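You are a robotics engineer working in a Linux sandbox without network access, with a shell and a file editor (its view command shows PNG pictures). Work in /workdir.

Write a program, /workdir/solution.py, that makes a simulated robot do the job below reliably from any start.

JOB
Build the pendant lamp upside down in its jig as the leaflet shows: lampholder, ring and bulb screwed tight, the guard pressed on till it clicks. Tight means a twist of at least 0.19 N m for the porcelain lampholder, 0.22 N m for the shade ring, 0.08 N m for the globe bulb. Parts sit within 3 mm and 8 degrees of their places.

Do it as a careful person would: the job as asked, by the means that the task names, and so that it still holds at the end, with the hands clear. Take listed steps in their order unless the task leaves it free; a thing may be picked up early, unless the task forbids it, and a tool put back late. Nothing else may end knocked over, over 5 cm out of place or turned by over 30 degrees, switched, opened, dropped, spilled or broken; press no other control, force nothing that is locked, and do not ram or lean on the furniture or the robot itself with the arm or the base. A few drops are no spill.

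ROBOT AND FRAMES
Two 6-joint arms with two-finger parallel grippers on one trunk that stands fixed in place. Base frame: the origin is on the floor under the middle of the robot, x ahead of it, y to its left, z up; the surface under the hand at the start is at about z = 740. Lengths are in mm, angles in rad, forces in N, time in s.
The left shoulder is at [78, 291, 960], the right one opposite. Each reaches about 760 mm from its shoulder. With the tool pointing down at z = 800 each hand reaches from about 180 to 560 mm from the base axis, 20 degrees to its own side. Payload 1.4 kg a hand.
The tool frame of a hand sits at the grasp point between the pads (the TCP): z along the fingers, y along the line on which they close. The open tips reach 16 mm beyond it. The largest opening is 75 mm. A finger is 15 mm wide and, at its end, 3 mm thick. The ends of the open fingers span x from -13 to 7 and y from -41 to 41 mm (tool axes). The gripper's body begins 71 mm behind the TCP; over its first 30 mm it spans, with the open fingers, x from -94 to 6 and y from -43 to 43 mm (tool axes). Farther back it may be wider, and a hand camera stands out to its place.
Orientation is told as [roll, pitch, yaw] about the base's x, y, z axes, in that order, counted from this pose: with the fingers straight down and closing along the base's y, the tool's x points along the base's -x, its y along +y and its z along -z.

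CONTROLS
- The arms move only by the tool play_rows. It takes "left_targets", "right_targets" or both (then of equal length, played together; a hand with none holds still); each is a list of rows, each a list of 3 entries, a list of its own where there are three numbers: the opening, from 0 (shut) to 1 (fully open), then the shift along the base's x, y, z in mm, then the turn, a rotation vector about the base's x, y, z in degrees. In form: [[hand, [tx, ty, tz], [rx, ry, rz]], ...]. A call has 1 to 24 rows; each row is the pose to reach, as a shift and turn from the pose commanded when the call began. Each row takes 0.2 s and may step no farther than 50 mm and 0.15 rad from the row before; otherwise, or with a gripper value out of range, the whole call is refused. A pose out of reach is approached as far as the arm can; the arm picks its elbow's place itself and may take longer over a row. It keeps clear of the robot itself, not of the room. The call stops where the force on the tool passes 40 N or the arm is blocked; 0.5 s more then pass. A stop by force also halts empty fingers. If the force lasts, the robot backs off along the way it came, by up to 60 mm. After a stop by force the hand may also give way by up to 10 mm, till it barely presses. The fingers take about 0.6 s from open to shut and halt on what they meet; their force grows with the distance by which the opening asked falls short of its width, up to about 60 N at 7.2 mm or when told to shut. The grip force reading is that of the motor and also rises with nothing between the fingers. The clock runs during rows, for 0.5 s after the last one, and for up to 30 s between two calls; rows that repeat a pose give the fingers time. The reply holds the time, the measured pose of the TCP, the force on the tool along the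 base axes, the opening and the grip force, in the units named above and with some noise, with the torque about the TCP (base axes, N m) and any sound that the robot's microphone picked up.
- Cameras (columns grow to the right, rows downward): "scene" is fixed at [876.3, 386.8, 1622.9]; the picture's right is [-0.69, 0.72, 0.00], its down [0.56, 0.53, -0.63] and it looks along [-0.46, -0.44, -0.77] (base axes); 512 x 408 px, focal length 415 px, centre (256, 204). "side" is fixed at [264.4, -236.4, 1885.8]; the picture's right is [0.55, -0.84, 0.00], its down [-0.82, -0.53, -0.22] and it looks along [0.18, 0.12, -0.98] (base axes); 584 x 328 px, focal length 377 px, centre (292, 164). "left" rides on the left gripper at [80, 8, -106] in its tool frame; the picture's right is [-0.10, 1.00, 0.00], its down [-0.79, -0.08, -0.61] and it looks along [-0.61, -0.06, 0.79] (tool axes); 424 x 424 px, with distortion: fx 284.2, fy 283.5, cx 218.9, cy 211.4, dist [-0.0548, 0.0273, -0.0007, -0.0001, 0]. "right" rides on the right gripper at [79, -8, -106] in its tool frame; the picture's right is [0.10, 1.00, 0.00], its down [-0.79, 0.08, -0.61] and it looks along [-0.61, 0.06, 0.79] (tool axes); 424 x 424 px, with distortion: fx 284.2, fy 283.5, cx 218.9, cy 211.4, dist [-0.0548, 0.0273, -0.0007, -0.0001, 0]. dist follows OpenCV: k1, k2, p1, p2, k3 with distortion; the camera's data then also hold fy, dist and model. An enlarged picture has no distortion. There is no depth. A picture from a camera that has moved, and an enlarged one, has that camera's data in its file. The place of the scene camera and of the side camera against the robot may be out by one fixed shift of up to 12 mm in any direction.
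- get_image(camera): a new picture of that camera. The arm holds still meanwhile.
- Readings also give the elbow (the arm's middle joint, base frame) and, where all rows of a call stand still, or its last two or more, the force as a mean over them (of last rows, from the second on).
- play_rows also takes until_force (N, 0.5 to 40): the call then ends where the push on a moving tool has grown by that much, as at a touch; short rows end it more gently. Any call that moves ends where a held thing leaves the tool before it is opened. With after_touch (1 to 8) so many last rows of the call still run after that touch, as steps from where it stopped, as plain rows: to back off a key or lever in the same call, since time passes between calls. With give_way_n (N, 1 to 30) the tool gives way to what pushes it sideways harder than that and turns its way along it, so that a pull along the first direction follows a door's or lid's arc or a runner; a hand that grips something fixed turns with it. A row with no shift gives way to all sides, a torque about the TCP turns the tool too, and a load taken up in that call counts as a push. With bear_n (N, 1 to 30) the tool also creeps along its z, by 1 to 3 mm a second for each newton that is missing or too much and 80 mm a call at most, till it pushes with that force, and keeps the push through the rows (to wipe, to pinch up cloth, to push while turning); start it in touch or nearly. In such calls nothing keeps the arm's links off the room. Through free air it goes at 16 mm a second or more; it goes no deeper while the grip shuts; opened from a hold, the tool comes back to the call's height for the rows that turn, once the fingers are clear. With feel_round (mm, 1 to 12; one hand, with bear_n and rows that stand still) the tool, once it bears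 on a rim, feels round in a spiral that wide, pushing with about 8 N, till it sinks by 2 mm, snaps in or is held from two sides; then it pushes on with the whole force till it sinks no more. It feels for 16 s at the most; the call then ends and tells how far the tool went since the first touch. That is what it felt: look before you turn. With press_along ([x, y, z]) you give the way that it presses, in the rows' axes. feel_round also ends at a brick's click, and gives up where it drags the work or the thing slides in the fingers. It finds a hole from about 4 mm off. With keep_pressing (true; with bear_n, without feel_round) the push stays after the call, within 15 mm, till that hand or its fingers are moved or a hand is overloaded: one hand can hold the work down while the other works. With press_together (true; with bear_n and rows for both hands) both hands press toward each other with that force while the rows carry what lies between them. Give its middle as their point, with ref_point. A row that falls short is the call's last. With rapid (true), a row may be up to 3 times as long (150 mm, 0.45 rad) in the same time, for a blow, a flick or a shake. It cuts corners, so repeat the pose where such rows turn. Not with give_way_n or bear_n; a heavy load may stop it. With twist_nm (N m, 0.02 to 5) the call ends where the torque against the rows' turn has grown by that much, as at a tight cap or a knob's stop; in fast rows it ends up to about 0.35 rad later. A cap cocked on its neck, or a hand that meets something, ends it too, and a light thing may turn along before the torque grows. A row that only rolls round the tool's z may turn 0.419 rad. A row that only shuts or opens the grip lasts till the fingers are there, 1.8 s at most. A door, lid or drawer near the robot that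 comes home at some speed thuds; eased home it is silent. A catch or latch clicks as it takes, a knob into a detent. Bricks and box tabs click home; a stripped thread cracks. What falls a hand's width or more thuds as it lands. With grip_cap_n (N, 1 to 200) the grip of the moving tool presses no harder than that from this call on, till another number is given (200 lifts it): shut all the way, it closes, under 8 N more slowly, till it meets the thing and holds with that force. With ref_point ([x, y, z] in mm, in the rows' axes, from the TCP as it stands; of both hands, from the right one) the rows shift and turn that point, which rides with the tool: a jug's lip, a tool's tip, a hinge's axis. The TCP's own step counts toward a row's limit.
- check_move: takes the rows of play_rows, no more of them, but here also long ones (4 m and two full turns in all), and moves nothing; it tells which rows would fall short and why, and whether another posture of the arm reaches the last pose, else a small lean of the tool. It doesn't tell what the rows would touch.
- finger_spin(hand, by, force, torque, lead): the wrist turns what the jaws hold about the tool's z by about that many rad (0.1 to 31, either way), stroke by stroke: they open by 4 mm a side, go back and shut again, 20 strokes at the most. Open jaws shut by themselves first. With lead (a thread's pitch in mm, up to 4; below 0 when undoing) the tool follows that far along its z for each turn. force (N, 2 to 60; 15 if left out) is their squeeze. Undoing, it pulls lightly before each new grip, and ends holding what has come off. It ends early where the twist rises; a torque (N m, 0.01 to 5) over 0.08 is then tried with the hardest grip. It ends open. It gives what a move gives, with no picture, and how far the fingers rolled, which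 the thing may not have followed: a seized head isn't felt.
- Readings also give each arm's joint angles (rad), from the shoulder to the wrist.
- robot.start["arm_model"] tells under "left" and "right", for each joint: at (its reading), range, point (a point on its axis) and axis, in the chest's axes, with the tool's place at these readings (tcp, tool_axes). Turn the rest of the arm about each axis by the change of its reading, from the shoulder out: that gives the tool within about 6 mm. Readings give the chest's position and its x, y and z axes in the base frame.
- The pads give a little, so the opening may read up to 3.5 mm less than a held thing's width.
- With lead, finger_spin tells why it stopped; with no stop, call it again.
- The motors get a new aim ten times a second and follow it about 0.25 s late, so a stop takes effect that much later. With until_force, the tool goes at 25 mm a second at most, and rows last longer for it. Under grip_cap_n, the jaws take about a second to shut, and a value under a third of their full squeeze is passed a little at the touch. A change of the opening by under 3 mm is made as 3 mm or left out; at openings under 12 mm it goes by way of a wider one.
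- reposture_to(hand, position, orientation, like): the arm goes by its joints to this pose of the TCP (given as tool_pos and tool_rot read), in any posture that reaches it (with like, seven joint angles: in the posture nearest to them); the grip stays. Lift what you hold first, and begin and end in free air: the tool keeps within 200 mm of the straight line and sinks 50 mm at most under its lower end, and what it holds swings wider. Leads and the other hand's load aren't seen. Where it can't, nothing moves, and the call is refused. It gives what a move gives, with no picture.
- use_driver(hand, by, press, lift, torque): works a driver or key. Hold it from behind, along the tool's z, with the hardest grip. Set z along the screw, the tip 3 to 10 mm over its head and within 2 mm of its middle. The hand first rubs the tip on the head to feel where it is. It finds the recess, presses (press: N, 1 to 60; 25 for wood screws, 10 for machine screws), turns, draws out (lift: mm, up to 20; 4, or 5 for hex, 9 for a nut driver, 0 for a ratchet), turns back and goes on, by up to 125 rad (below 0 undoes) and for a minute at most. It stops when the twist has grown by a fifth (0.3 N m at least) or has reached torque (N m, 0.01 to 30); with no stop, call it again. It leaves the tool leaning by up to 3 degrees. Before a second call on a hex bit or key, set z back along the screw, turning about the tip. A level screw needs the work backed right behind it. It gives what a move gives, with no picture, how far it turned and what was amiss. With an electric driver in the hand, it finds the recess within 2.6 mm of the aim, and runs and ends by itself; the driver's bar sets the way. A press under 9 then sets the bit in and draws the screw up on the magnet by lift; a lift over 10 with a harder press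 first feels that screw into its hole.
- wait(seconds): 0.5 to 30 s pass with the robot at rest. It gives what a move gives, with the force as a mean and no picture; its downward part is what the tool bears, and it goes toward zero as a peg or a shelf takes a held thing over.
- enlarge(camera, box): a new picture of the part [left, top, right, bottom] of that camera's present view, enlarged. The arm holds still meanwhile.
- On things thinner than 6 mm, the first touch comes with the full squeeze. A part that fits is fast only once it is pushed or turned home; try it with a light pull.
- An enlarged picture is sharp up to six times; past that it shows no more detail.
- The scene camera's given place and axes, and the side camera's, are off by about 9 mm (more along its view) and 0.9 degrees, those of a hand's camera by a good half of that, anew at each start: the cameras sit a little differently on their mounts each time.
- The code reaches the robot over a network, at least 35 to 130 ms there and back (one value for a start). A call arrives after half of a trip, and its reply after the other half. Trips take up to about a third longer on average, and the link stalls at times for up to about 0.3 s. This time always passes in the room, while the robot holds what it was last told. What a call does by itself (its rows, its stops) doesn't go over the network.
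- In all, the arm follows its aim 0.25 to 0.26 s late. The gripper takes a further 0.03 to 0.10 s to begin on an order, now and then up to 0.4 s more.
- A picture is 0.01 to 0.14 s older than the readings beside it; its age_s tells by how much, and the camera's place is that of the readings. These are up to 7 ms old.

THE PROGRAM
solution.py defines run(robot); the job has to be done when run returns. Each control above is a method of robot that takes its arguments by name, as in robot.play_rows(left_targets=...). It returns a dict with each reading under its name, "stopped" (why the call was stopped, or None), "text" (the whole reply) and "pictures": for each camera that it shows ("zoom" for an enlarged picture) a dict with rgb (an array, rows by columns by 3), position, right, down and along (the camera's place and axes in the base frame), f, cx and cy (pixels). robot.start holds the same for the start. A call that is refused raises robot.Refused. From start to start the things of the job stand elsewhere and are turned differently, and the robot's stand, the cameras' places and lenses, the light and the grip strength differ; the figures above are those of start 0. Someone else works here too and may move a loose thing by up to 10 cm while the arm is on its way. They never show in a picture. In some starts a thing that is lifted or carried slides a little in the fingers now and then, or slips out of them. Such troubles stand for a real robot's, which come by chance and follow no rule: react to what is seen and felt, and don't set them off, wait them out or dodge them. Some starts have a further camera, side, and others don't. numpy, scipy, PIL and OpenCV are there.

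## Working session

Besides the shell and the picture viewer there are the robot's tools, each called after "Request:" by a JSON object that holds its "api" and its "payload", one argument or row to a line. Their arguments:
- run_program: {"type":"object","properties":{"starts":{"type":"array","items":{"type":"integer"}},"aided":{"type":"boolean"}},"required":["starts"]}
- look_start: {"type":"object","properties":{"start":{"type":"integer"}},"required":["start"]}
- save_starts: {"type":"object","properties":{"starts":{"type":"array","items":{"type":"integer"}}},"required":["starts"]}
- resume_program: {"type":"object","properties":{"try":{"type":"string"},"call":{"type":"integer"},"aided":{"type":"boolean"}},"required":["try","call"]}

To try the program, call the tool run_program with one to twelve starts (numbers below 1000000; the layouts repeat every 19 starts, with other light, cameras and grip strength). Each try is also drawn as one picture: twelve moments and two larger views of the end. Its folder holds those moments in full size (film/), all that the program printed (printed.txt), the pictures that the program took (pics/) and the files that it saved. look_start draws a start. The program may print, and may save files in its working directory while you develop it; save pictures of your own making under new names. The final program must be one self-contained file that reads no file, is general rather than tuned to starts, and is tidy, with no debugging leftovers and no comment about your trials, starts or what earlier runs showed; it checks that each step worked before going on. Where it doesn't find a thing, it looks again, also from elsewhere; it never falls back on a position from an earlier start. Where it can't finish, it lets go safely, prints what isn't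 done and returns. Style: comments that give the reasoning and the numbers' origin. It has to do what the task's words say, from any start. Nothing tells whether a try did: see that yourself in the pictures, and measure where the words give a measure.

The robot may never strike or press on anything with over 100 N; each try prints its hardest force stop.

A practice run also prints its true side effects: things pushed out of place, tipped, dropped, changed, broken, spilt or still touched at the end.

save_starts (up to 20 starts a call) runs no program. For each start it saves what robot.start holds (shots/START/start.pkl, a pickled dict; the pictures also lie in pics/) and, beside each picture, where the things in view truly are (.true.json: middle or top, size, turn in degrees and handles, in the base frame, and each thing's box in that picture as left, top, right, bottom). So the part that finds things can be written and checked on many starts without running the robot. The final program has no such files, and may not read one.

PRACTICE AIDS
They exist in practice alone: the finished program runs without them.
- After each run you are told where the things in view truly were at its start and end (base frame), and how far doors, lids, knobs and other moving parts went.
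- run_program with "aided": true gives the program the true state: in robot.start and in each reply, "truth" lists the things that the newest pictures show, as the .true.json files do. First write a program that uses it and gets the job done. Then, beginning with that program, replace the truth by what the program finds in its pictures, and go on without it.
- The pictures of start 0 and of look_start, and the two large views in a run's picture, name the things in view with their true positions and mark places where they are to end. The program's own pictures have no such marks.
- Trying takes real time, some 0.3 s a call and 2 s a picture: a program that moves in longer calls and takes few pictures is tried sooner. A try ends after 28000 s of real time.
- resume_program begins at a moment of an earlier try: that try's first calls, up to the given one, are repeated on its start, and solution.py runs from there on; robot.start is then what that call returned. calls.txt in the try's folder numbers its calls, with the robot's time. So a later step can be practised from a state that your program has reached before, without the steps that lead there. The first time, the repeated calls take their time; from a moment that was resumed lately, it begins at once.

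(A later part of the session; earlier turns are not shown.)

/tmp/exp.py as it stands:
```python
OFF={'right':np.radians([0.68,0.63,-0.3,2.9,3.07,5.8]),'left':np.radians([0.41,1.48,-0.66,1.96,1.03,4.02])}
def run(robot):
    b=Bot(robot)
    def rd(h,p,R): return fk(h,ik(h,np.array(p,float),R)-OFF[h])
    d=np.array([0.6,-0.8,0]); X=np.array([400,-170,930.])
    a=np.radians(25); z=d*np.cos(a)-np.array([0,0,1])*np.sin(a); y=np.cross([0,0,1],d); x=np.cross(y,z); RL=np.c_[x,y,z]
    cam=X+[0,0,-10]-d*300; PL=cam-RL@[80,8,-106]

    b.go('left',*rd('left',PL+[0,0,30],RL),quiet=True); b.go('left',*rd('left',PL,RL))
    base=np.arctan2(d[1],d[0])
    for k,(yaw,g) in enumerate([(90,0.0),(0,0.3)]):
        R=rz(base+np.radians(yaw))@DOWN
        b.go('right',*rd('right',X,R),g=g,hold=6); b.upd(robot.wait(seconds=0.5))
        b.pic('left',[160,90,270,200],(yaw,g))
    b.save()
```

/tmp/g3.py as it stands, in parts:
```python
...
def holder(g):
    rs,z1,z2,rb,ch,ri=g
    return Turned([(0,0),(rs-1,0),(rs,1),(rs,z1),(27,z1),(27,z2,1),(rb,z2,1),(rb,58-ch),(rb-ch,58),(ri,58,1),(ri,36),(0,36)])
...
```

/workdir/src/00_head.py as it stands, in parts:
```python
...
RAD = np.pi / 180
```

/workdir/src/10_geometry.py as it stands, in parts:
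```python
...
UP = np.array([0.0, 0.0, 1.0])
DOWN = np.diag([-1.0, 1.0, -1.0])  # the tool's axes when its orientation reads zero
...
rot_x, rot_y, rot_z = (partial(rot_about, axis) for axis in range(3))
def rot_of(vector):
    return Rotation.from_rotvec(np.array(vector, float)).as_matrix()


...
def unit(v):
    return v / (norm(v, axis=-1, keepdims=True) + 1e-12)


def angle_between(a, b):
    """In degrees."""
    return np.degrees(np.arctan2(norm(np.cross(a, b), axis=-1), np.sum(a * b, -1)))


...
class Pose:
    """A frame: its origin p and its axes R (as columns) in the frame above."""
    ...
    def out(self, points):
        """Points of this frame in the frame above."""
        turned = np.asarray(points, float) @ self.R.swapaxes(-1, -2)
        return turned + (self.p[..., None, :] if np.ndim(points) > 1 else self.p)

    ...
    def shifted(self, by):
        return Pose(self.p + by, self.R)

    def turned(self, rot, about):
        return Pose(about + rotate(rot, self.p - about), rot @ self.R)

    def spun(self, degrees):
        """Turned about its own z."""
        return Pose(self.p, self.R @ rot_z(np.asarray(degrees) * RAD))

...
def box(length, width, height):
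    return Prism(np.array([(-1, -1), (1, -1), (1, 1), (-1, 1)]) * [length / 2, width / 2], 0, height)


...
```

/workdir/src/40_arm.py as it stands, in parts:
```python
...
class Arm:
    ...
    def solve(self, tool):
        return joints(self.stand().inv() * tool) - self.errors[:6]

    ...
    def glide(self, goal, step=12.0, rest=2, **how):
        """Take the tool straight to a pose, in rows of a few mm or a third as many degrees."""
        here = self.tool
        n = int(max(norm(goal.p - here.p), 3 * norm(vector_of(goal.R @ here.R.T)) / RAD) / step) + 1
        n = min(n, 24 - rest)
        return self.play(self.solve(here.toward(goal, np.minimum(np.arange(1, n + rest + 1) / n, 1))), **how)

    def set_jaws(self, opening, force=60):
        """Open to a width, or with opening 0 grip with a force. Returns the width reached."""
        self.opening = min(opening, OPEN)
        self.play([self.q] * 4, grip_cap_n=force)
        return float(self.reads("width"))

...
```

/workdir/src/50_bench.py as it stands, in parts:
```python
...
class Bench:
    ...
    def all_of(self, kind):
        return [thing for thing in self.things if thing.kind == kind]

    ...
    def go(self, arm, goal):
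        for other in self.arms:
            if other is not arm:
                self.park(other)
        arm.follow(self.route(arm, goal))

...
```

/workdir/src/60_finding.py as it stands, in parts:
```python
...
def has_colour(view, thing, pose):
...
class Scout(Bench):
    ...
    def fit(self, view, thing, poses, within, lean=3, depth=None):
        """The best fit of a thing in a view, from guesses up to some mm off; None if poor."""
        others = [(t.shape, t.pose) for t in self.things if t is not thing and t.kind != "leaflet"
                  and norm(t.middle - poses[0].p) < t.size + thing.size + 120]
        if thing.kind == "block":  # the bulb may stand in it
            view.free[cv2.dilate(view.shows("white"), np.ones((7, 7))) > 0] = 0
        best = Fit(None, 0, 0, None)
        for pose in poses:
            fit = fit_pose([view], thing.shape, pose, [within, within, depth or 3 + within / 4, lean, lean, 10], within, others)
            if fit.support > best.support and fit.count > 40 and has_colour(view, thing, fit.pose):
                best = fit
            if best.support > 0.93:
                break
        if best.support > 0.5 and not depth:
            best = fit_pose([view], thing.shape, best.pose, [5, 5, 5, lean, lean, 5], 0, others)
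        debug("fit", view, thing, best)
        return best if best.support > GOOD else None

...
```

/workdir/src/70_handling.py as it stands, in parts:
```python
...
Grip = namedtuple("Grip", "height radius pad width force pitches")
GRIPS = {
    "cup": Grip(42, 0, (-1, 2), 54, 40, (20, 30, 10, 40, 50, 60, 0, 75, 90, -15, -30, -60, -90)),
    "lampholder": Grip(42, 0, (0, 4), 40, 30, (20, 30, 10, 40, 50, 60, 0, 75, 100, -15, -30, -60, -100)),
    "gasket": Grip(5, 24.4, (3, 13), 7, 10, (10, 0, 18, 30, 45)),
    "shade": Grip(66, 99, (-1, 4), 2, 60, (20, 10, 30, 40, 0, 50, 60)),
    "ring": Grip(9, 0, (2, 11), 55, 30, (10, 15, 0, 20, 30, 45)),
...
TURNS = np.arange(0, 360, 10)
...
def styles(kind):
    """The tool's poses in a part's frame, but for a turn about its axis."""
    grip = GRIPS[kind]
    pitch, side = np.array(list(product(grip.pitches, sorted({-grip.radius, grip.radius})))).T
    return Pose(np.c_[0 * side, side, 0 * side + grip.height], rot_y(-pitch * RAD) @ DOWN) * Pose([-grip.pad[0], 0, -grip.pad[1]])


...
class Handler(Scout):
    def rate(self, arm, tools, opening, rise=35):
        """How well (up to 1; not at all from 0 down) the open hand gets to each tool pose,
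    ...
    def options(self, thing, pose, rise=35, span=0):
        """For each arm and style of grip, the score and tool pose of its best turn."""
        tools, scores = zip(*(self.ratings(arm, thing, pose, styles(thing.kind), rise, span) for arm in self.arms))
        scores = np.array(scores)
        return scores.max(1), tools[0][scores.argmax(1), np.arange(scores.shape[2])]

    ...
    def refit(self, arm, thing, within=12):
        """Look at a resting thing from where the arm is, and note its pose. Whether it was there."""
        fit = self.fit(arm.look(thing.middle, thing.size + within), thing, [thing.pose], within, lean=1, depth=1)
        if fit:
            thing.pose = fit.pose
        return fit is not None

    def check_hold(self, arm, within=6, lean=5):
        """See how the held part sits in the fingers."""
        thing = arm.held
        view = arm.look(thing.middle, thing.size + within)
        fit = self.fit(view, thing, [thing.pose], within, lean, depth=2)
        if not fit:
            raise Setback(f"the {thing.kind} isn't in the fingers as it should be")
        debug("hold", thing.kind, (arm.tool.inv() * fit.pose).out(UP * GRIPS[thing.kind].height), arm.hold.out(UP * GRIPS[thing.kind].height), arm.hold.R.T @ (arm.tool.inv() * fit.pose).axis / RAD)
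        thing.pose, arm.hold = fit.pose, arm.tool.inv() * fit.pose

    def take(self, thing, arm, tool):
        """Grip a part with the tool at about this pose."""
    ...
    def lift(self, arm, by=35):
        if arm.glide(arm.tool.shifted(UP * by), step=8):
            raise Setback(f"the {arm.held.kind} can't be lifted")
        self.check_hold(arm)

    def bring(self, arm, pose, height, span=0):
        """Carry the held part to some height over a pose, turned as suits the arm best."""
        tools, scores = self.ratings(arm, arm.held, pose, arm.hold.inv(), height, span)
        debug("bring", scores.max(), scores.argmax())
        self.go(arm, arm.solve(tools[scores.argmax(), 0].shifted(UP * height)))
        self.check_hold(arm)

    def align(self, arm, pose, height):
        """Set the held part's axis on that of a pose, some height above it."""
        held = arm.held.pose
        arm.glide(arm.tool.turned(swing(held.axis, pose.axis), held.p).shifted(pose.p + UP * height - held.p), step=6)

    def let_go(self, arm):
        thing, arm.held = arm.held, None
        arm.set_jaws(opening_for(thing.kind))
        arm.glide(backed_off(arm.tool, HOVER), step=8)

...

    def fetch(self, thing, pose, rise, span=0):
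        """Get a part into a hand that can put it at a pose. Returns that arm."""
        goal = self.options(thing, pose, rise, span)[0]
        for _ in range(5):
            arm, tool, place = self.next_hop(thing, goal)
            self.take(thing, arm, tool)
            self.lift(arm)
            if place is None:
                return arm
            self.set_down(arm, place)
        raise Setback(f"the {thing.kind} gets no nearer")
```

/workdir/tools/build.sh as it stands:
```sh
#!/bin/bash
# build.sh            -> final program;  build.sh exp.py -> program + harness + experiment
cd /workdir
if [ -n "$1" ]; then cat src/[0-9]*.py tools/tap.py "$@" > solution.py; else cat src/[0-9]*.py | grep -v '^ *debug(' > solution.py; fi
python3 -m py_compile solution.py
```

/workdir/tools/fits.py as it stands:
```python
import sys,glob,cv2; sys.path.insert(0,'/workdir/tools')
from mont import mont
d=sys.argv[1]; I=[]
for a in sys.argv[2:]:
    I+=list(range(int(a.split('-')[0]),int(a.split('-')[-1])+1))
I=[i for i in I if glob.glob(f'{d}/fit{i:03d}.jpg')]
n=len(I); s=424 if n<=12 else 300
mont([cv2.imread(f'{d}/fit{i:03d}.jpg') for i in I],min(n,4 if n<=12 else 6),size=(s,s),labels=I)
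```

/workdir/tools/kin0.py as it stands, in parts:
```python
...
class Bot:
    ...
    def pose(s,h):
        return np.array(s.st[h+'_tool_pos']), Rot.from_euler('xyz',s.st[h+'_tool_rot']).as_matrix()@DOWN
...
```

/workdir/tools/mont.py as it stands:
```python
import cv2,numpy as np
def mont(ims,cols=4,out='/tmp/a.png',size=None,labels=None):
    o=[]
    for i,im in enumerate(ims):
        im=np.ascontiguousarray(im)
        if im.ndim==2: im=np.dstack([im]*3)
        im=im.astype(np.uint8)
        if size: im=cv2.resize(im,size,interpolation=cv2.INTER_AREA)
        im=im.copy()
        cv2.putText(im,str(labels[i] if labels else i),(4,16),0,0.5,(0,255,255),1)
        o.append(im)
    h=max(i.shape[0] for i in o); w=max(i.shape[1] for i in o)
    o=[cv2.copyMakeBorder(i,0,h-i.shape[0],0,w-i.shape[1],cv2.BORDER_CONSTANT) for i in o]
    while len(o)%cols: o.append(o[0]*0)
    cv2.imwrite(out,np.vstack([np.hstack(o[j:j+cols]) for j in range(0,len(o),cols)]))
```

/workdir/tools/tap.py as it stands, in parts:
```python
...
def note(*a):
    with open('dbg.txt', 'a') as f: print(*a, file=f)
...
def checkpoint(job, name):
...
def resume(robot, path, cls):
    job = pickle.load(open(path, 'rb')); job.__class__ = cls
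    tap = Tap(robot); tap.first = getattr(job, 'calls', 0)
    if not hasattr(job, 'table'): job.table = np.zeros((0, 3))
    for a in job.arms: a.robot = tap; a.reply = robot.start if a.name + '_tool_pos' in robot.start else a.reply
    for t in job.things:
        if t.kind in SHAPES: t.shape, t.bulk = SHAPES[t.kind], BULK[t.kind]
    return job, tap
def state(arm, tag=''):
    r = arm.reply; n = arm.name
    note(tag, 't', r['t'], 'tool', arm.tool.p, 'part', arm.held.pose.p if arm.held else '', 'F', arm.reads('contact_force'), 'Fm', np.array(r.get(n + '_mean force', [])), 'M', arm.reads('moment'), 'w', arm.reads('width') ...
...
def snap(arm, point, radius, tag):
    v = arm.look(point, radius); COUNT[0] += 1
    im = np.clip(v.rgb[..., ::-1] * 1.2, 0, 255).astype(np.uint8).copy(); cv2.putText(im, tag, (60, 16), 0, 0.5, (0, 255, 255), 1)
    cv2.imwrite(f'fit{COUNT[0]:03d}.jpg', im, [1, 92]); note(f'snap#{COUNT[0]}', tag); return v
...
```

View /tmp/a.png

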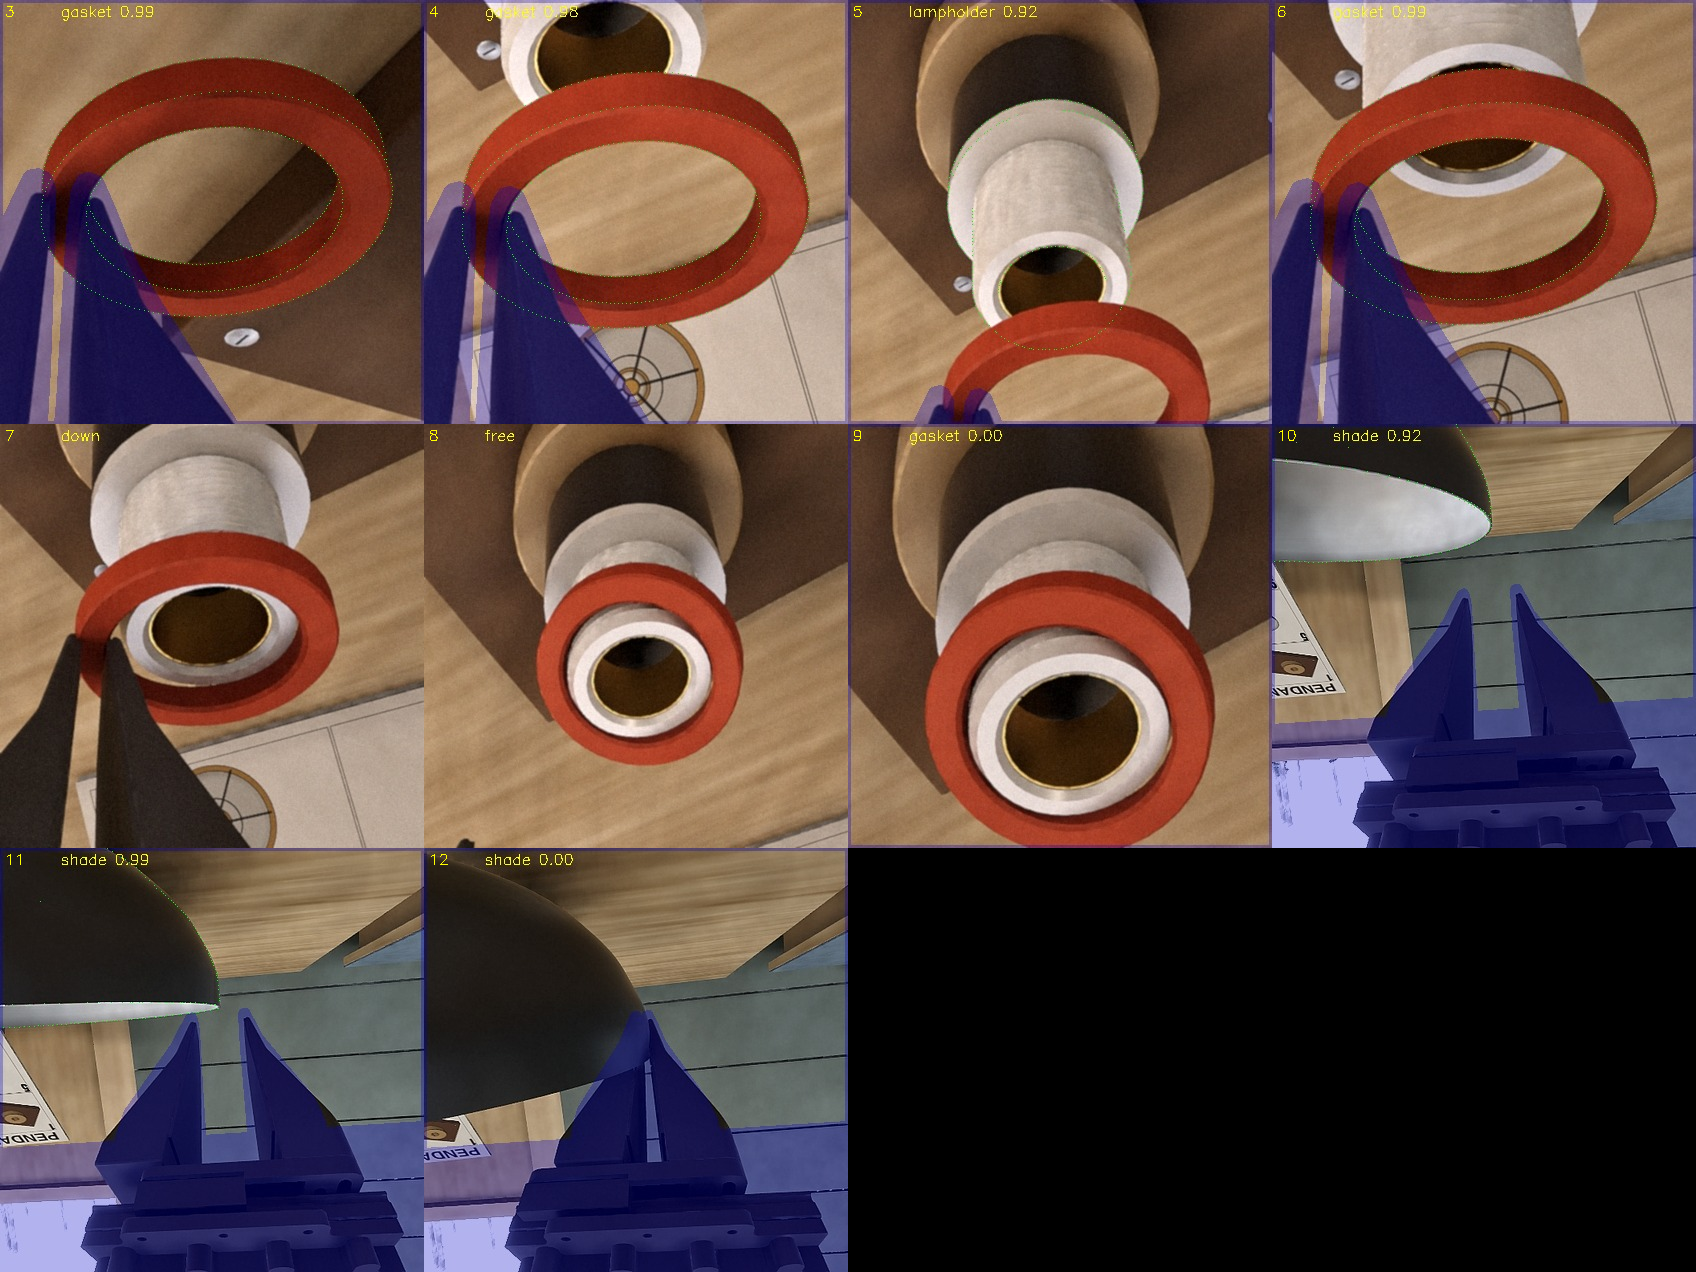

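```bash
cd /workdir
python3 - <<'E'
p='/workdir/src/60_finding.py'; s=open(p).read()
s=s.replace("fit.count > 40 and has_colour(view, thing, fit.pose):","fit.count > 40 and (depth or has_colour(view, thing, fit.pose)):")
open(p,'w').write(s)
p='/workdir/src/70_handling.py'; s=open(p).read()
s=s.replace('''        fit = self.fit(view, thing, [thing.pose], within, lean, depth=2)
''','''        tool = arm.tool
        sags = [thing.pose.turned(rot_of(unit(np.cross(UP, thing.middle - tool.p)) * a * RAD), tool.p) for a in (0, 4, 8, 12)]
        fit = self.fit(view, thing, sags if thing.kind == "shade" else sags[:1], within, lean, depth=2)
''')
open(p,'w').write(s)
E
cat > exp/e7.py <<'E'
@guarded
def run(robot, box):
    job, tap = resume(robot, '/workdir/runs/022_start19/state_gasket_done.pkl', Handler); box.append(tap)
    np.set_printoptions(precision=1)
    arm = job.builder; holder = job.all_of('lampholder')[0]; cup = job.all_of('cup')[0]
    gasket = job.all_of('gasket')[0]
    job.refit(arm, holder)
    hold = Pose(UP * 7, rot_y(-18 * RAD) @ DOWN) * Pose([-6, 0, -16])
    tools = gasket.pose.spun(TURNS) * hold
    sc = job.rate(arm, tools.shifted(UP * 3), 46); tool = tools[sc.argmax()]; note(sc.max())
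    tool = tool.shifted((holder.pose.out(UP * 45) - gasket.pose.p) * [1, 1, 0])
    arm.set_jaws(46); job.go(arm, arm.solve(tool.shifted(UP * 55)))
    for h in (44, 36, 28, 20, 12, 5, -2):
        arm.glide(tool.shifted(UP * h)); state(arm, f'h{h} {arm.tool.p - tool.p}')
    snap(arm, gasket.middle, 50, 'down')
    arm.glide(tool.shifted(UP * 60)); job.refit(arm, gasket)
    checkpoint(job, 'gasket_done')
    shade = job.all_of('shade')[0]; arm = job.helper
    for height, pitch in ((66, 30), (62, 30), (66, 45)):
        GRIPS['shade'] = GRIPS['shade']._replace(height=height, pitches=(pitch,))
        sc, tools = job.options(shade, shade.pose); note(sc)
        job.take(shade, arm, tools[0, sc[0].argmax()]); state(arm, 'grip'); p = shade.pose
        try: job.lift(arm)
        except Setback as e: note(e)
        state(arm, 'lift')
        arm.reply = tap.wait(seconds=10); job.check_hold(arm)
        for h in (25, 15, 7, 0): job.align(arm, p, h)
        job.check_hold(arm); job.let_go(arm)
E
tools/build.sh exp/e7.py
```

```text
(no output)
```

Request:
{"api": "resume_program", "payload": {
  "try": "022_start19",
  "call": 297
}}

```text
start 19: the program ran to its end; ended at 688 s after 43 calls; force stops 0; side effects: lamp shade is still touched; picture: runs/023_start19/film.png
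truly, at the start (base frame, mm): socket cup middle [639.0, -94.0, 770.0], turned 78.0 degrees; shade gasket middle [409.0, -232.0, 744.0], turned 119.0 degrees; dome shade middle [618.0, 181.0, 777.0], turned 174.0 degrees; shade gasket middle [363.0, -524.0, 744.0], turned -69.0 degrees; porcelain lampholder middle [445.0, 287.0, 769.0], turned 33.0 degrees; shade ring middle [354.0, -641.0, 747.0], turned -98.0 degrees; globe bulb middle [464.0, -32.0, 759.0], turned 37.0 degrees; wire guard middle [533.0, -555.0, 771.0], turned -175.0 degrees; parts block middle [355.0, 30.0, 755.0], turned -90.0 degrees
truly, at the end (base frame, mm): socket cup middle [510.0, -220.0, 792.0], turned 25.0 degrees; shade gasket middle [510.0, -220.0, 831.0], turned 155.0 degrees; dome shade middle [619.0, 179.0, 778.0], turned 173.0 degrees; shade gasket middle [363.0, -524.0, 744.0], turned -69.0 degrees; porcelain lampholder middle [510.0, -220.0, 835.0], turned 22.0 degrees; shade ring middle [354.0, -641.0, 747.0], turned -98.0 degrees; globe bulb middle [464.0, -32.0, 759.0], turned 37.0 degrees; wire guard middle [533.0, -555.0, 771.0], turned -175.0 degrees; parts block middle [355.0, 30.0, 755.0], turned -90.0 degrees
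EXC
```

```bash
cd /workdir && cat runs/023_start19/dbg.txt | cut -c1-200; python3 tools/fits.py runs/023_start19 2-13
```

```text
fit#1 right lampholder 0.85 205 [ 504.7 -221.9  808. ] [ 0.3  0.1 57.3]
0.4
h44 [-0.7 -0.3 44.1] t 621.6 tool [ 504.4 -221.3  896. ] part  F [0.3 0.3 1.7] Fm [1.9 0.5 1.4] M [0. 0. 0.] w 45.4 0.0 stop None 
h36 [ 0.1  0.8 36.4] t 622.8 tool [ 505.2 -220.3  888.3] part  F [-0.3  0.2  1.3] Fm [ 1.  -0.4  1.4] M [-0.  0.  0.] w 45.4 0.0 stop None 
h28 [ 1.8 -0.7 29.3] t 624.0 tool [ 506.9 -221.7  881.2] part  F [0.8 0.  1.9] Fm [1.8 0.6 2.3] M [-0.  0.  0.] w 45.4 0.0 stop None 
h20 [ 1.9  0.6 24.1] t 625.2 tool [ 507.  -220.4  876. ] part  F [4.9 0.9 9.9] Fm [ 5.2  0.4 10.8] M [-0.1  0.1 -0. ] w 45.4 0.8 stop None 
h12 [ 1.2  1.1 20.8] t 626.6 tool [ 506.3 -219.9  872.7] part  F [-0.8  0.7 22.5] Fm [-0.8 -0.6 23. ] M [-0.1  0.1  0. ] w 45.4 0.1 stop None 
h5 [-2.3 -0.5 -4.4] t 628.0 tool [ 502.8 -221.5  847.5] part  F [-4.9 -0.8  7.7] Fm [-3.8 -0.4  8. ] M [-0.  -0.2 -0. ] w 45.4 0.0 stop None 
h-2 [-2.1  0.4 -3.8] t 629.2 tool [ 503.  -220.6  848.1] part  F [2.6 0.2 6.8] Fm [3.1 0.2 6.9] M [-0.  -0.1  0. ] w 45.4 0.1 stop None 
snap#2 down
fit#3 right gasket 0.94 261 [ 506.3 -224.1  828.4] [-0.1 -0.5 57.3]
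CHECKPOINT gasket_done after call 310
[[ 1.   1. ]
 [-0.6 -0.6]]
fit#4 left shade 0.96 222 [616.2 180.4 740. ] [-0.  -0.5 57.3]
fit#5 left shade 0.87 238 [616.5 178.2 740.4] [-0.4 -0.3 57.3]
grip shade 4.2 60.1 [-0.   0.8 -0.6]
grip t 653.7 tool [518.  164.1 807.9] part [616.5 178.2 740.4] F [0.6 0.7 2.2] Fm [0.5 0.3 2.3] M [ 0.  -0.1  0. ] w 4.2 60.1 stop None 
fit#6 left shade 0.97 190 [607.4 179.7 766.1] [ 1.8 -0.2 57.3]
hold shade [-1.7 99.   4.6] [-2.1 98.9  3.5] [ 0.4  0.5 57.3]
lift t 655.7 tool [511.6 165.  837.8] part [607.4 179.7 766.1] F [ 0.1  0.9 -3.8] Fm [ 0.4  0.3 -4.8] M [-0.   0.2  0. ] w 4.2 59.9 stop None 
fit#7 left shade 0.93 185 [607.8 179.3 766.6] [ 1.8 -0.1 57.3]
hold shade [-1.9 99.   5. ] [-1.7 99.   4.6] [ 0.1 -0.1 57.3]
fit#8 left shade 0.8 185 [617.2 177.  740.8] [-0.9 -0.4 57.3]
hold shade [-2.3 98.9  5.4] [-1.9 99.   5. ] [-0.2  0.1 57.3]
[[ 1.   1. ]
 [-0.6 -0.6]]
fit#9 left shade 0.92 204 [615.8 180.4 740.4] [-0.4 -0.6 57.3]
fit#10 left shade 0.9 235 [615.4 177.8 740. ] [-0.4 -0.3 57.3]
grip shade 5.6 59.9 [ 3.6 -0.3 -0. ]
Traceback (most recent call last):
  File "solution.py", line 1335, in run
    try: f(robot, box)
         ~^^^^^^^^^^^^
  File "solution.py", line 1360, in run
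    job.take(shade, arm, tools[0, sc[0].argmax()]); state(arm, 'grip'); p = shade.pose
    ~~~~~~~~^^^^^^^^^^^^^^^^^^^^^^^^^^^^^^^^^^^^^^
  File "solution.py", line 1220, in take
    raise Setback(f"the fingers closed to {width:.0f} mm on the {thing.kind}")
<run_path>.Setback: the fingers closed to 6 mm on the shade
```

View /tmp/a.png

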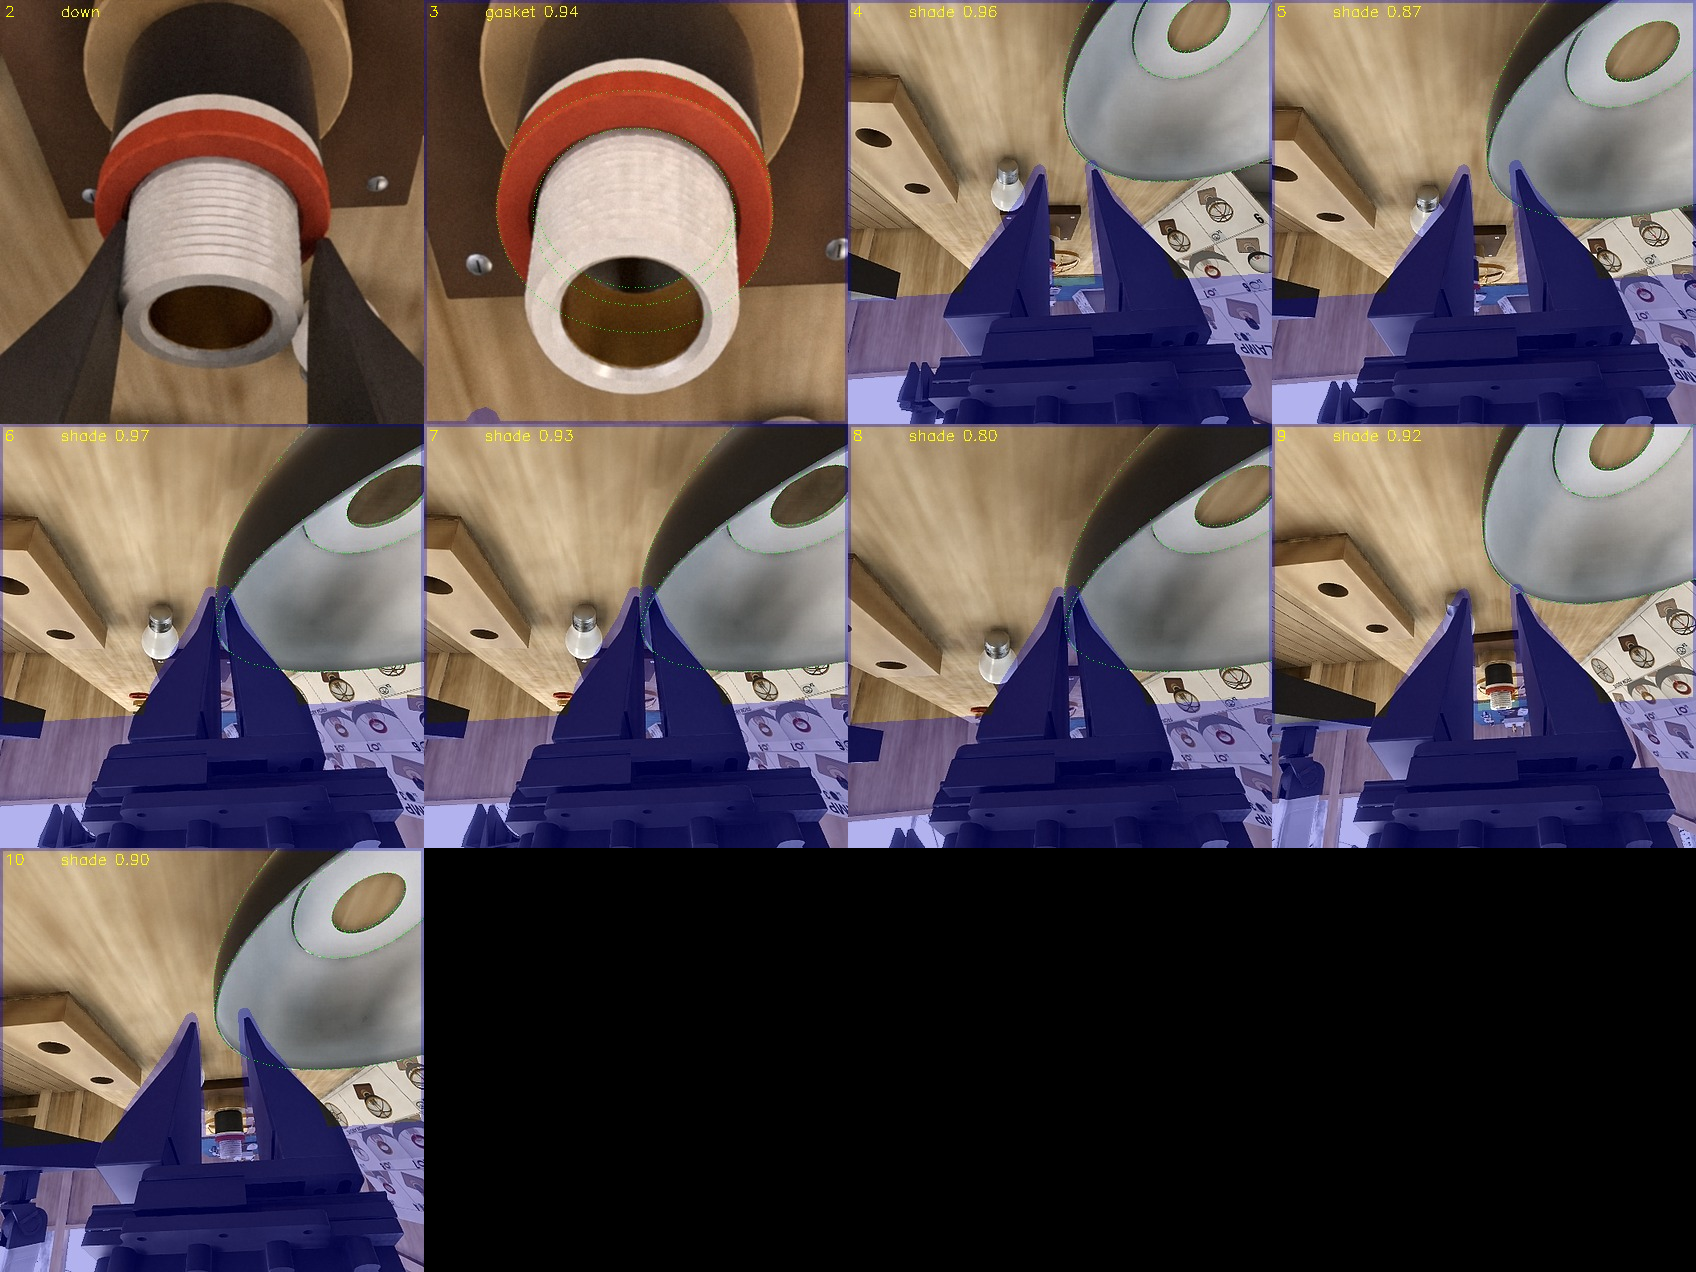

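```bash
cd /workdir
python3 - <<'E'
p='/workdir/src/70_handling.py'; s=open(p).read()
s=s.replace('''"shade": Grip(66, 99, (-1, 4), 2, 60, (20, 10, 30, 40, 0, 50, 60)),''','''"shade": Grip(66, 99, (-1, 4), 4, 60, (20, 10, 30, 0, 40, 48, 56)),''')
s=s.replace('''    def fetch(self, thing, pose, rise, span=0):
        """Get a part into a hand that can put it at a pose. Returns that arm."""
        goal = self.options(thing, pose, rise, span)[0]
''','''    def fetch(self, thing, pose, rise, span=0, steepest=60):
        """Get a part into the builder's hand, gripped so that it can put it at a pose."""
        goal = self.options(thing, pose, rise, span)[0]
        goal[self.arms.index(self.helper)] = 0
        goal[:, angle_between(styles(thing.kind).axis, -UP) > steepest + 1] = 0
''')
open(p,'w').write(s)
E
cat > exp/e8.py <<'E'
def lower(job, arm, pose, heights):
    for h in heights:
        job.align(arm, pose, h); state(arm, f'h{h} {arm.held.pose.p - pose.p}')
def push(job, arm, gasket, holder):
    hold = Pose(UP * 7, rot_y(-12 * RAD) @ DOWN) * Pose([-6, 0, -16])
    tools = gasket.pose.spun(TURNS) * hold
    sc = job.rate(arm, tools.shifted(UP * 3), 46); tool = tools[sc.argmax()]; note(sc.max())
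    arm.set_jaws(46); job.go(arm, arm.solve(tool.shifted(UP * 45)))
    for h in (34, 26, 18, 10, 4, -2):
        arm.glide(tool.shifted(UP * h)); state(arm, f'h{h} {arm.tool.p - tool.p}')
    arm.glide(tool.shifted(UP * 60)); job.refit(arm, gasket)
@guarded
def run(robot, box):
    job, tap = resume(robot, '/workdir/runs/023_start19/state_gasket_done.pkl', Handler); box.append(tap)
    np.set_printoptions(precision=1)
    arm = job.builder; holder = job.all_of('lampholder')[0]; shade = job.all_of('shade')[0]
    holder.pose = Pose([505.2, -222.5, 807])
    seat = Pose(holder.pose.p + UP * 27.5)
    job.fetch(shade, seat, 55, steepest=30)
    job.bring(arm, seat, 55)
    lower(job, arm, seat, (46, 39)); job.check_hold(arm); snap(arm, shade.pose.p, 50, 'above')
    lower(job, arm, seat, (32, 24, 16, 8, 0))
    job.let_go(arm); job.refit(arm, shade)
    checkpoint(job, 'shade_done')
    gasket = job.all_of('gasket')[1]
    top = Pose(holder.pose.p + UP * 58)
    job.fetch(gasket, top.shifted(UP * 2), 35)
    job.bring(arm, top, 35)
    job.refit(arm, holder); top = Pose(holder.pose.out(UP * 58))
    lower(job, arm, top, (22, 14)); job.check_hold(arm); lower(job, arm, top, (7, -1))
    job.let_go(arm); snap(arm, top.p - UP * 20, 55, 'free')
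    gasket.pose = Pose(top.p - UP * 28.5); push(job, arm, gasket, holder)
    checkpoint(job, 'gasket2_done')
    ring = job.all_of('ring')[0]
    job.fetch(ring, top.shifted(-UP * 3), 35, span=60)
    job.bring(arm, top, 35, span=60)
    job.refit(arm, holder); top = Pose(holder.pose.out(UP * 58))
    lower(job, arm, top, (22, 14)); job.check_hold(arm); checkpoint(job, 'ring_above'); lower(job, arm, top, (7, 0, -5, -10))
    job.let_go(arm); snap(arm, top.p - UP * 20, 55, 'free'); job.refit(arm, ring)
    checkpoint(job, 'ring_on')
E
tools/build.sh exp/e8.py
```

```text
(no output)
```

Request:
{"api": "resume_program", "payload": {
  "try": "023_start19",
  "call": 310
}}

```text
start 19: the program ran to its end; ended at 800 s after 104 calls; force stops 0; side effects: none; picture: runs/024_start19/film.png
truly, at the start (base frame, mm): socket cup middle [639.0, -94.0, 770.0], turned 78.0 degrees; shade gasket middle [409.0, -232.0, 744.0], turned 119.0 degrees; dome shade middle [618.0, 181.0, 777.0], turned 174.0 degrees; shade gasket middle [363.0, -524.0, 744.0], turned -69.0 degrees; porcelain lampholder middle [445.0, 287.0, 769.0], turned 33.0 degrees; shade ring middle [354.0, -641.0, 747.0], turned -98.0 degrees; globe bulb middle [464.0, -32.0, 759.0], turned 37.0 degrees; wire guard middle [533.0, -555.0, 771.0], turned -175.0 degrees; parts block middle [355.0, 30.0, 755.0], turned -90.0 degrees
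truly, at the end (base frame, mm): socket cup middle [510.0, -220.0, 792.0], turned 25.0 degrees; shade gasket middle [510.0, -220.0, 831.0], turned 155.0 degrees; dome shade middle [510.0, -221.0, 873.0], turned 170.0 degrees; shade gasket middle [509.0, -221.0, 842.0], turned -74.0 degrees; porcelain lampholder middle [510.0, -220.0, 835.0], turned 22.0 degrees; shade ring middle [510.0, -220.0, 861.0], turned -58.0 degrees; globe bulb middle [464.0, -32.0, 759.0], turned 37.0 degrees; wire guard middle [533.0, -555.0, 771.0], turned -175.0 degrees; lamp leaflet middle [831.0, -209.0, 873.0], turned -94.0 degrees; parts block middle [355.0, 30.0, 755.0], turned -90.0 degrees; oak floor sample middle [350.0, 820.0, 748.0], turned -98.0 degrees
```

```bash
cd /workdir && cat runs/024_start19/dbg.txt | sed 's/ t [0-9.]* tool.* F \[/ F [/; s/ M \[.*//' | cut -c1-160
```

```text
hop shade left 20 2.253745165844623 (array([594.,  36., 740.]), array([0., 0., 1.]))
fit#1 left shade 0.95 227 [616.  180.  739.9] [-0.2 -0.5 57.3]
fit#2 left shade 0.91 243 [616.  178.4 740.1] [-0.2 -0.5 57.3]
grip shade 4.5 59.6 [ 0.   0.  -1.1]
fit#3 left shade 0.94 237 [607.4 178.7 765.7] [ 2.  -0.2 57.3]
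hold shade [-2.  99.1  5.3] [-1.4 99.   3. ] [ 0.7  0.7 57.3]
bring 0.9949613674661123 0
fit#4 left shade 0.89 237 [593.9  37.  776.4] [-0.  -0.3 57.3]
hold shade [-2.7 98.9  6. ] [-2.  99.1  5.3] [-0.1  0.  57.3]
set down [ 1.4 -1.  -1. ] [ 4.6 -3.4  3.8]
hop shade right 30 1.1996326930100385 None
fit#5 right shade 0.92 291 [594.8  33.7 739.9] [-0.2 -0.2 57.3]
fit#6 right shade 0.81 225 [594.5  33.9 740.2] [-0.  -0.4 57.3]
grip shade 3.4 60.2 [1.8 2.5 0.8]
fit#7 right shade 0.94 170 [589.2  26.4 763.7] [ 2.3  2.9 57.2]
hold shade [-3.  98.6  8.7] [ 0.3 96.   5.1] [ 0.5  1.8 57.3]
bring 1.0 0
fit#8 right shade 0.89 172 [ 502.9 -221.6  891. ] [ 0.2 -0.2 57.3]
hold shade [-1.7 98.7  7.2] [-3.  98.6  8.7] [-0.  -0.2 57.3]
h46 [ 1.2  0.6 48.6] F [-0.5  0.5 -0.5] Fm [-0.9  0.2 -0.8]
h39 [-0.1 -0.3 38.7] F [ 0.5 -0.4 -1.2] Fm [-0.1 -0.1 -0.2]
fit#9 right shade 0.89 167 [ 505.  -223.3  873.5] [-0.2  0.5 57.3]
hold shade [-1.7 98.5  6.8] [-1.7 98.7  7.2] [-0.2  0.3 57.3]
snap#10 above
h32 [-0.1 -0.  32.8] F [-0.4  0.3 -0.7] Fm [ 0.   0.5 -0.2]
h24 [-0.1 -0.1 23.5] F [-1.3  0.3 -0.4] Fm [-0.2  0.3 -0.2]
h16 [ 0.1  0.4 15.9] F [-0.5 -0.3 -1. ] Fm [ 0.5  0.1 -0.1]
h8 [0.8 0.1 8.5] F [ 0.1  0.2 -0.3] Fm [-0.5 -0.1 -0. ]
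h0 [ 0.3 -0.2  0.6] F [ 1.3 -0.2  2.7] Fm [ 1.7 -0.3  2.9]
fit#11 right shade 0.89 213 [ 506.7 -222.6  835.1] [-0.  -0.2 57.3]
CHECKPOINT shade_done after call 356
hop gasket right 18 1.2222222222222223 None
fit#12 right gasket 1.0 484 [ 356.1 -527.5  741.4] [-0.1  0.2 57.3]
fit#13 right gasket 1.0 457 [ 356.5 -526.8  741.7] [-0.   0.3 57.3]
grip gasket 5.6 12.9 [-0.4 -0.3 -0.9]
fit#14 right gasket 0.98 359 [ 358.7 -526.4  775.2] [-0.1  0.  57.3]
hold gasket [ 0.3 24.8 12.6] [ 2.4 24.7 12.3] [-0.1 -0.1 57.3]
bring 0.6433981132056603 0
fit#15 right gasket 0.99 363 [ 504.  -222.6  900.5] [-0.1 -0.  57.3]
hold gasket [ 0.7 24.6 12.9] [ 0.3 24.8 12.6] [-0.1 -0.1 57.3]
fit#16 right lampholder 0.9 91 [ 505.4 -224.1  807.2] [-0.   0.3 57.3]
h22 [-0.3 -0.7 23.2] F [-1.3  1.5  1.1] Fm [-0.4  0.5  1.5]
h14 [ 0.8  0.5 13.5] F [-4.6 -0.7 -0.7] Fm [-4.7 -0.6 -0.2]
fit#17 right gasket 1.0 374 [ 506.1 -223.2  878.9] [ 0.3  0.1 57.3]
hold gasket [ 0.7 24.7 12.6] [ 0.7 24.6 12.9] [ 0.1  0.1 57.3]
h7 [-0.8 -0.5  5.7] F [4.2 0.8 0.7] Fm [4.6 0.8 0.5]
h-1 [-0.3  0.1 -0.2] F [0.4 0.  0.7] Fm [1.7 0.5 1.2]
snap#18 free
0.6
h34 [-1.9 -0.5 34. ] F [ 1.3 -0.1  1.1] Fm [1.9 0.4 0.8]
h26 [-0.2 -0.3 26.1] F [1.3 0.1 1.3] Fm [ 2.1 -0.   1.5]
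h18 [ 0.2  0.2 18. ] F [ 1.4 -0.4  0.8] Fm [1.5 0.3 1.4]
h10 [-0.1 -0.3 10. ] F [-3.3 -0.3 -0.4] Fm [-3.9 -0.3  0.2]
h4 [0.3 0.2 4.8] F [ 0.2 -0.3  1.1] Fm [1.  0.1 1.2]
h-2 [-0.1  0.5 -1.3] F [5.  0.8 6. ] Fm [4.7 0.6 5.3]
fit#19 right gasket 0.97 264 [ 505.1 -224.6  838.2] [-0.6 -0.  57.3]
CHECKPOINT gasket2_done after call 388
hop ring right 20 1.3 None
fit#20 right ring 0.98 392 [ 348.6 -644.9  739.9] [ 0.3  0.3 57.3]
fit#21 right ring 0.98 390 [ 348.4 -644.9  740.6] [ 0.3  0.4 57.3]
grip ring 54.6 29.8 [ 0.1 -0.8 -1.2]
fit#22 right ring 0.99 335 [ 348.3 -644.1  776.2] [ 0.3  0.2 57.3]
hold ring [2.  0.9 8.8] [1.8 0.9 9.8] [-0.1  0.  57.3]
bring 1.0 4
fit#23 right ring 0.99 336 [ 505.3 -224.7  899.6] [ 0.1  0.3 57.3]
hold ring [1.1 0.6 9.3] [2.  0.9 8.8] [ 0.1 -0.1 57.3]
fit#24 right lampholder 1.0 85 [ 505.4 -224.7  807.7] [ 0.2  0.  57.3]
h22 [ 0.   0.6 23.8] F [ 1.5 -0.5 -0.6] Fm [1.3 0.2 0.9]
h14 [ 0.5  0.4 14.8] F [ 0.2 -0.6  1.6] Fm [-0.1  0.3  1.3]
fit#25 right ring 0.99 336 [ 505.9 -224.8  880.4] [-0.   0.3 57.3]
hold ring [1.6 0.3 9.3] [1.1 0.6 9.3] [ 0.1  0.2 57.3]
CHECKPOINT ring_above after call 406
h7 [-0.1 -0.3  5.9] F [2.9 0.9 0.3] Fm [3.3 0.4 0.6]
h0 [0.4 0.1 1.6] F [-0.6  0.6  0.6] Fm [0.5 0.2 1.3]
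h-5 [ 0.9  0.8 -4.6] F [0.6 1.  1.4] Fm [1.  0.2 1.6]
h-10 [  0.7   1.1 -10. ] F [3.  1.5 1.2] Fm [3.1 0.5 0.9]
snap#26 free
fit#27 right ring 0.96 321 [ 506.8 -223.2  852.3] [ 0.6  0.5 57.3]
CHECKPOINT ring_on after call 414
```

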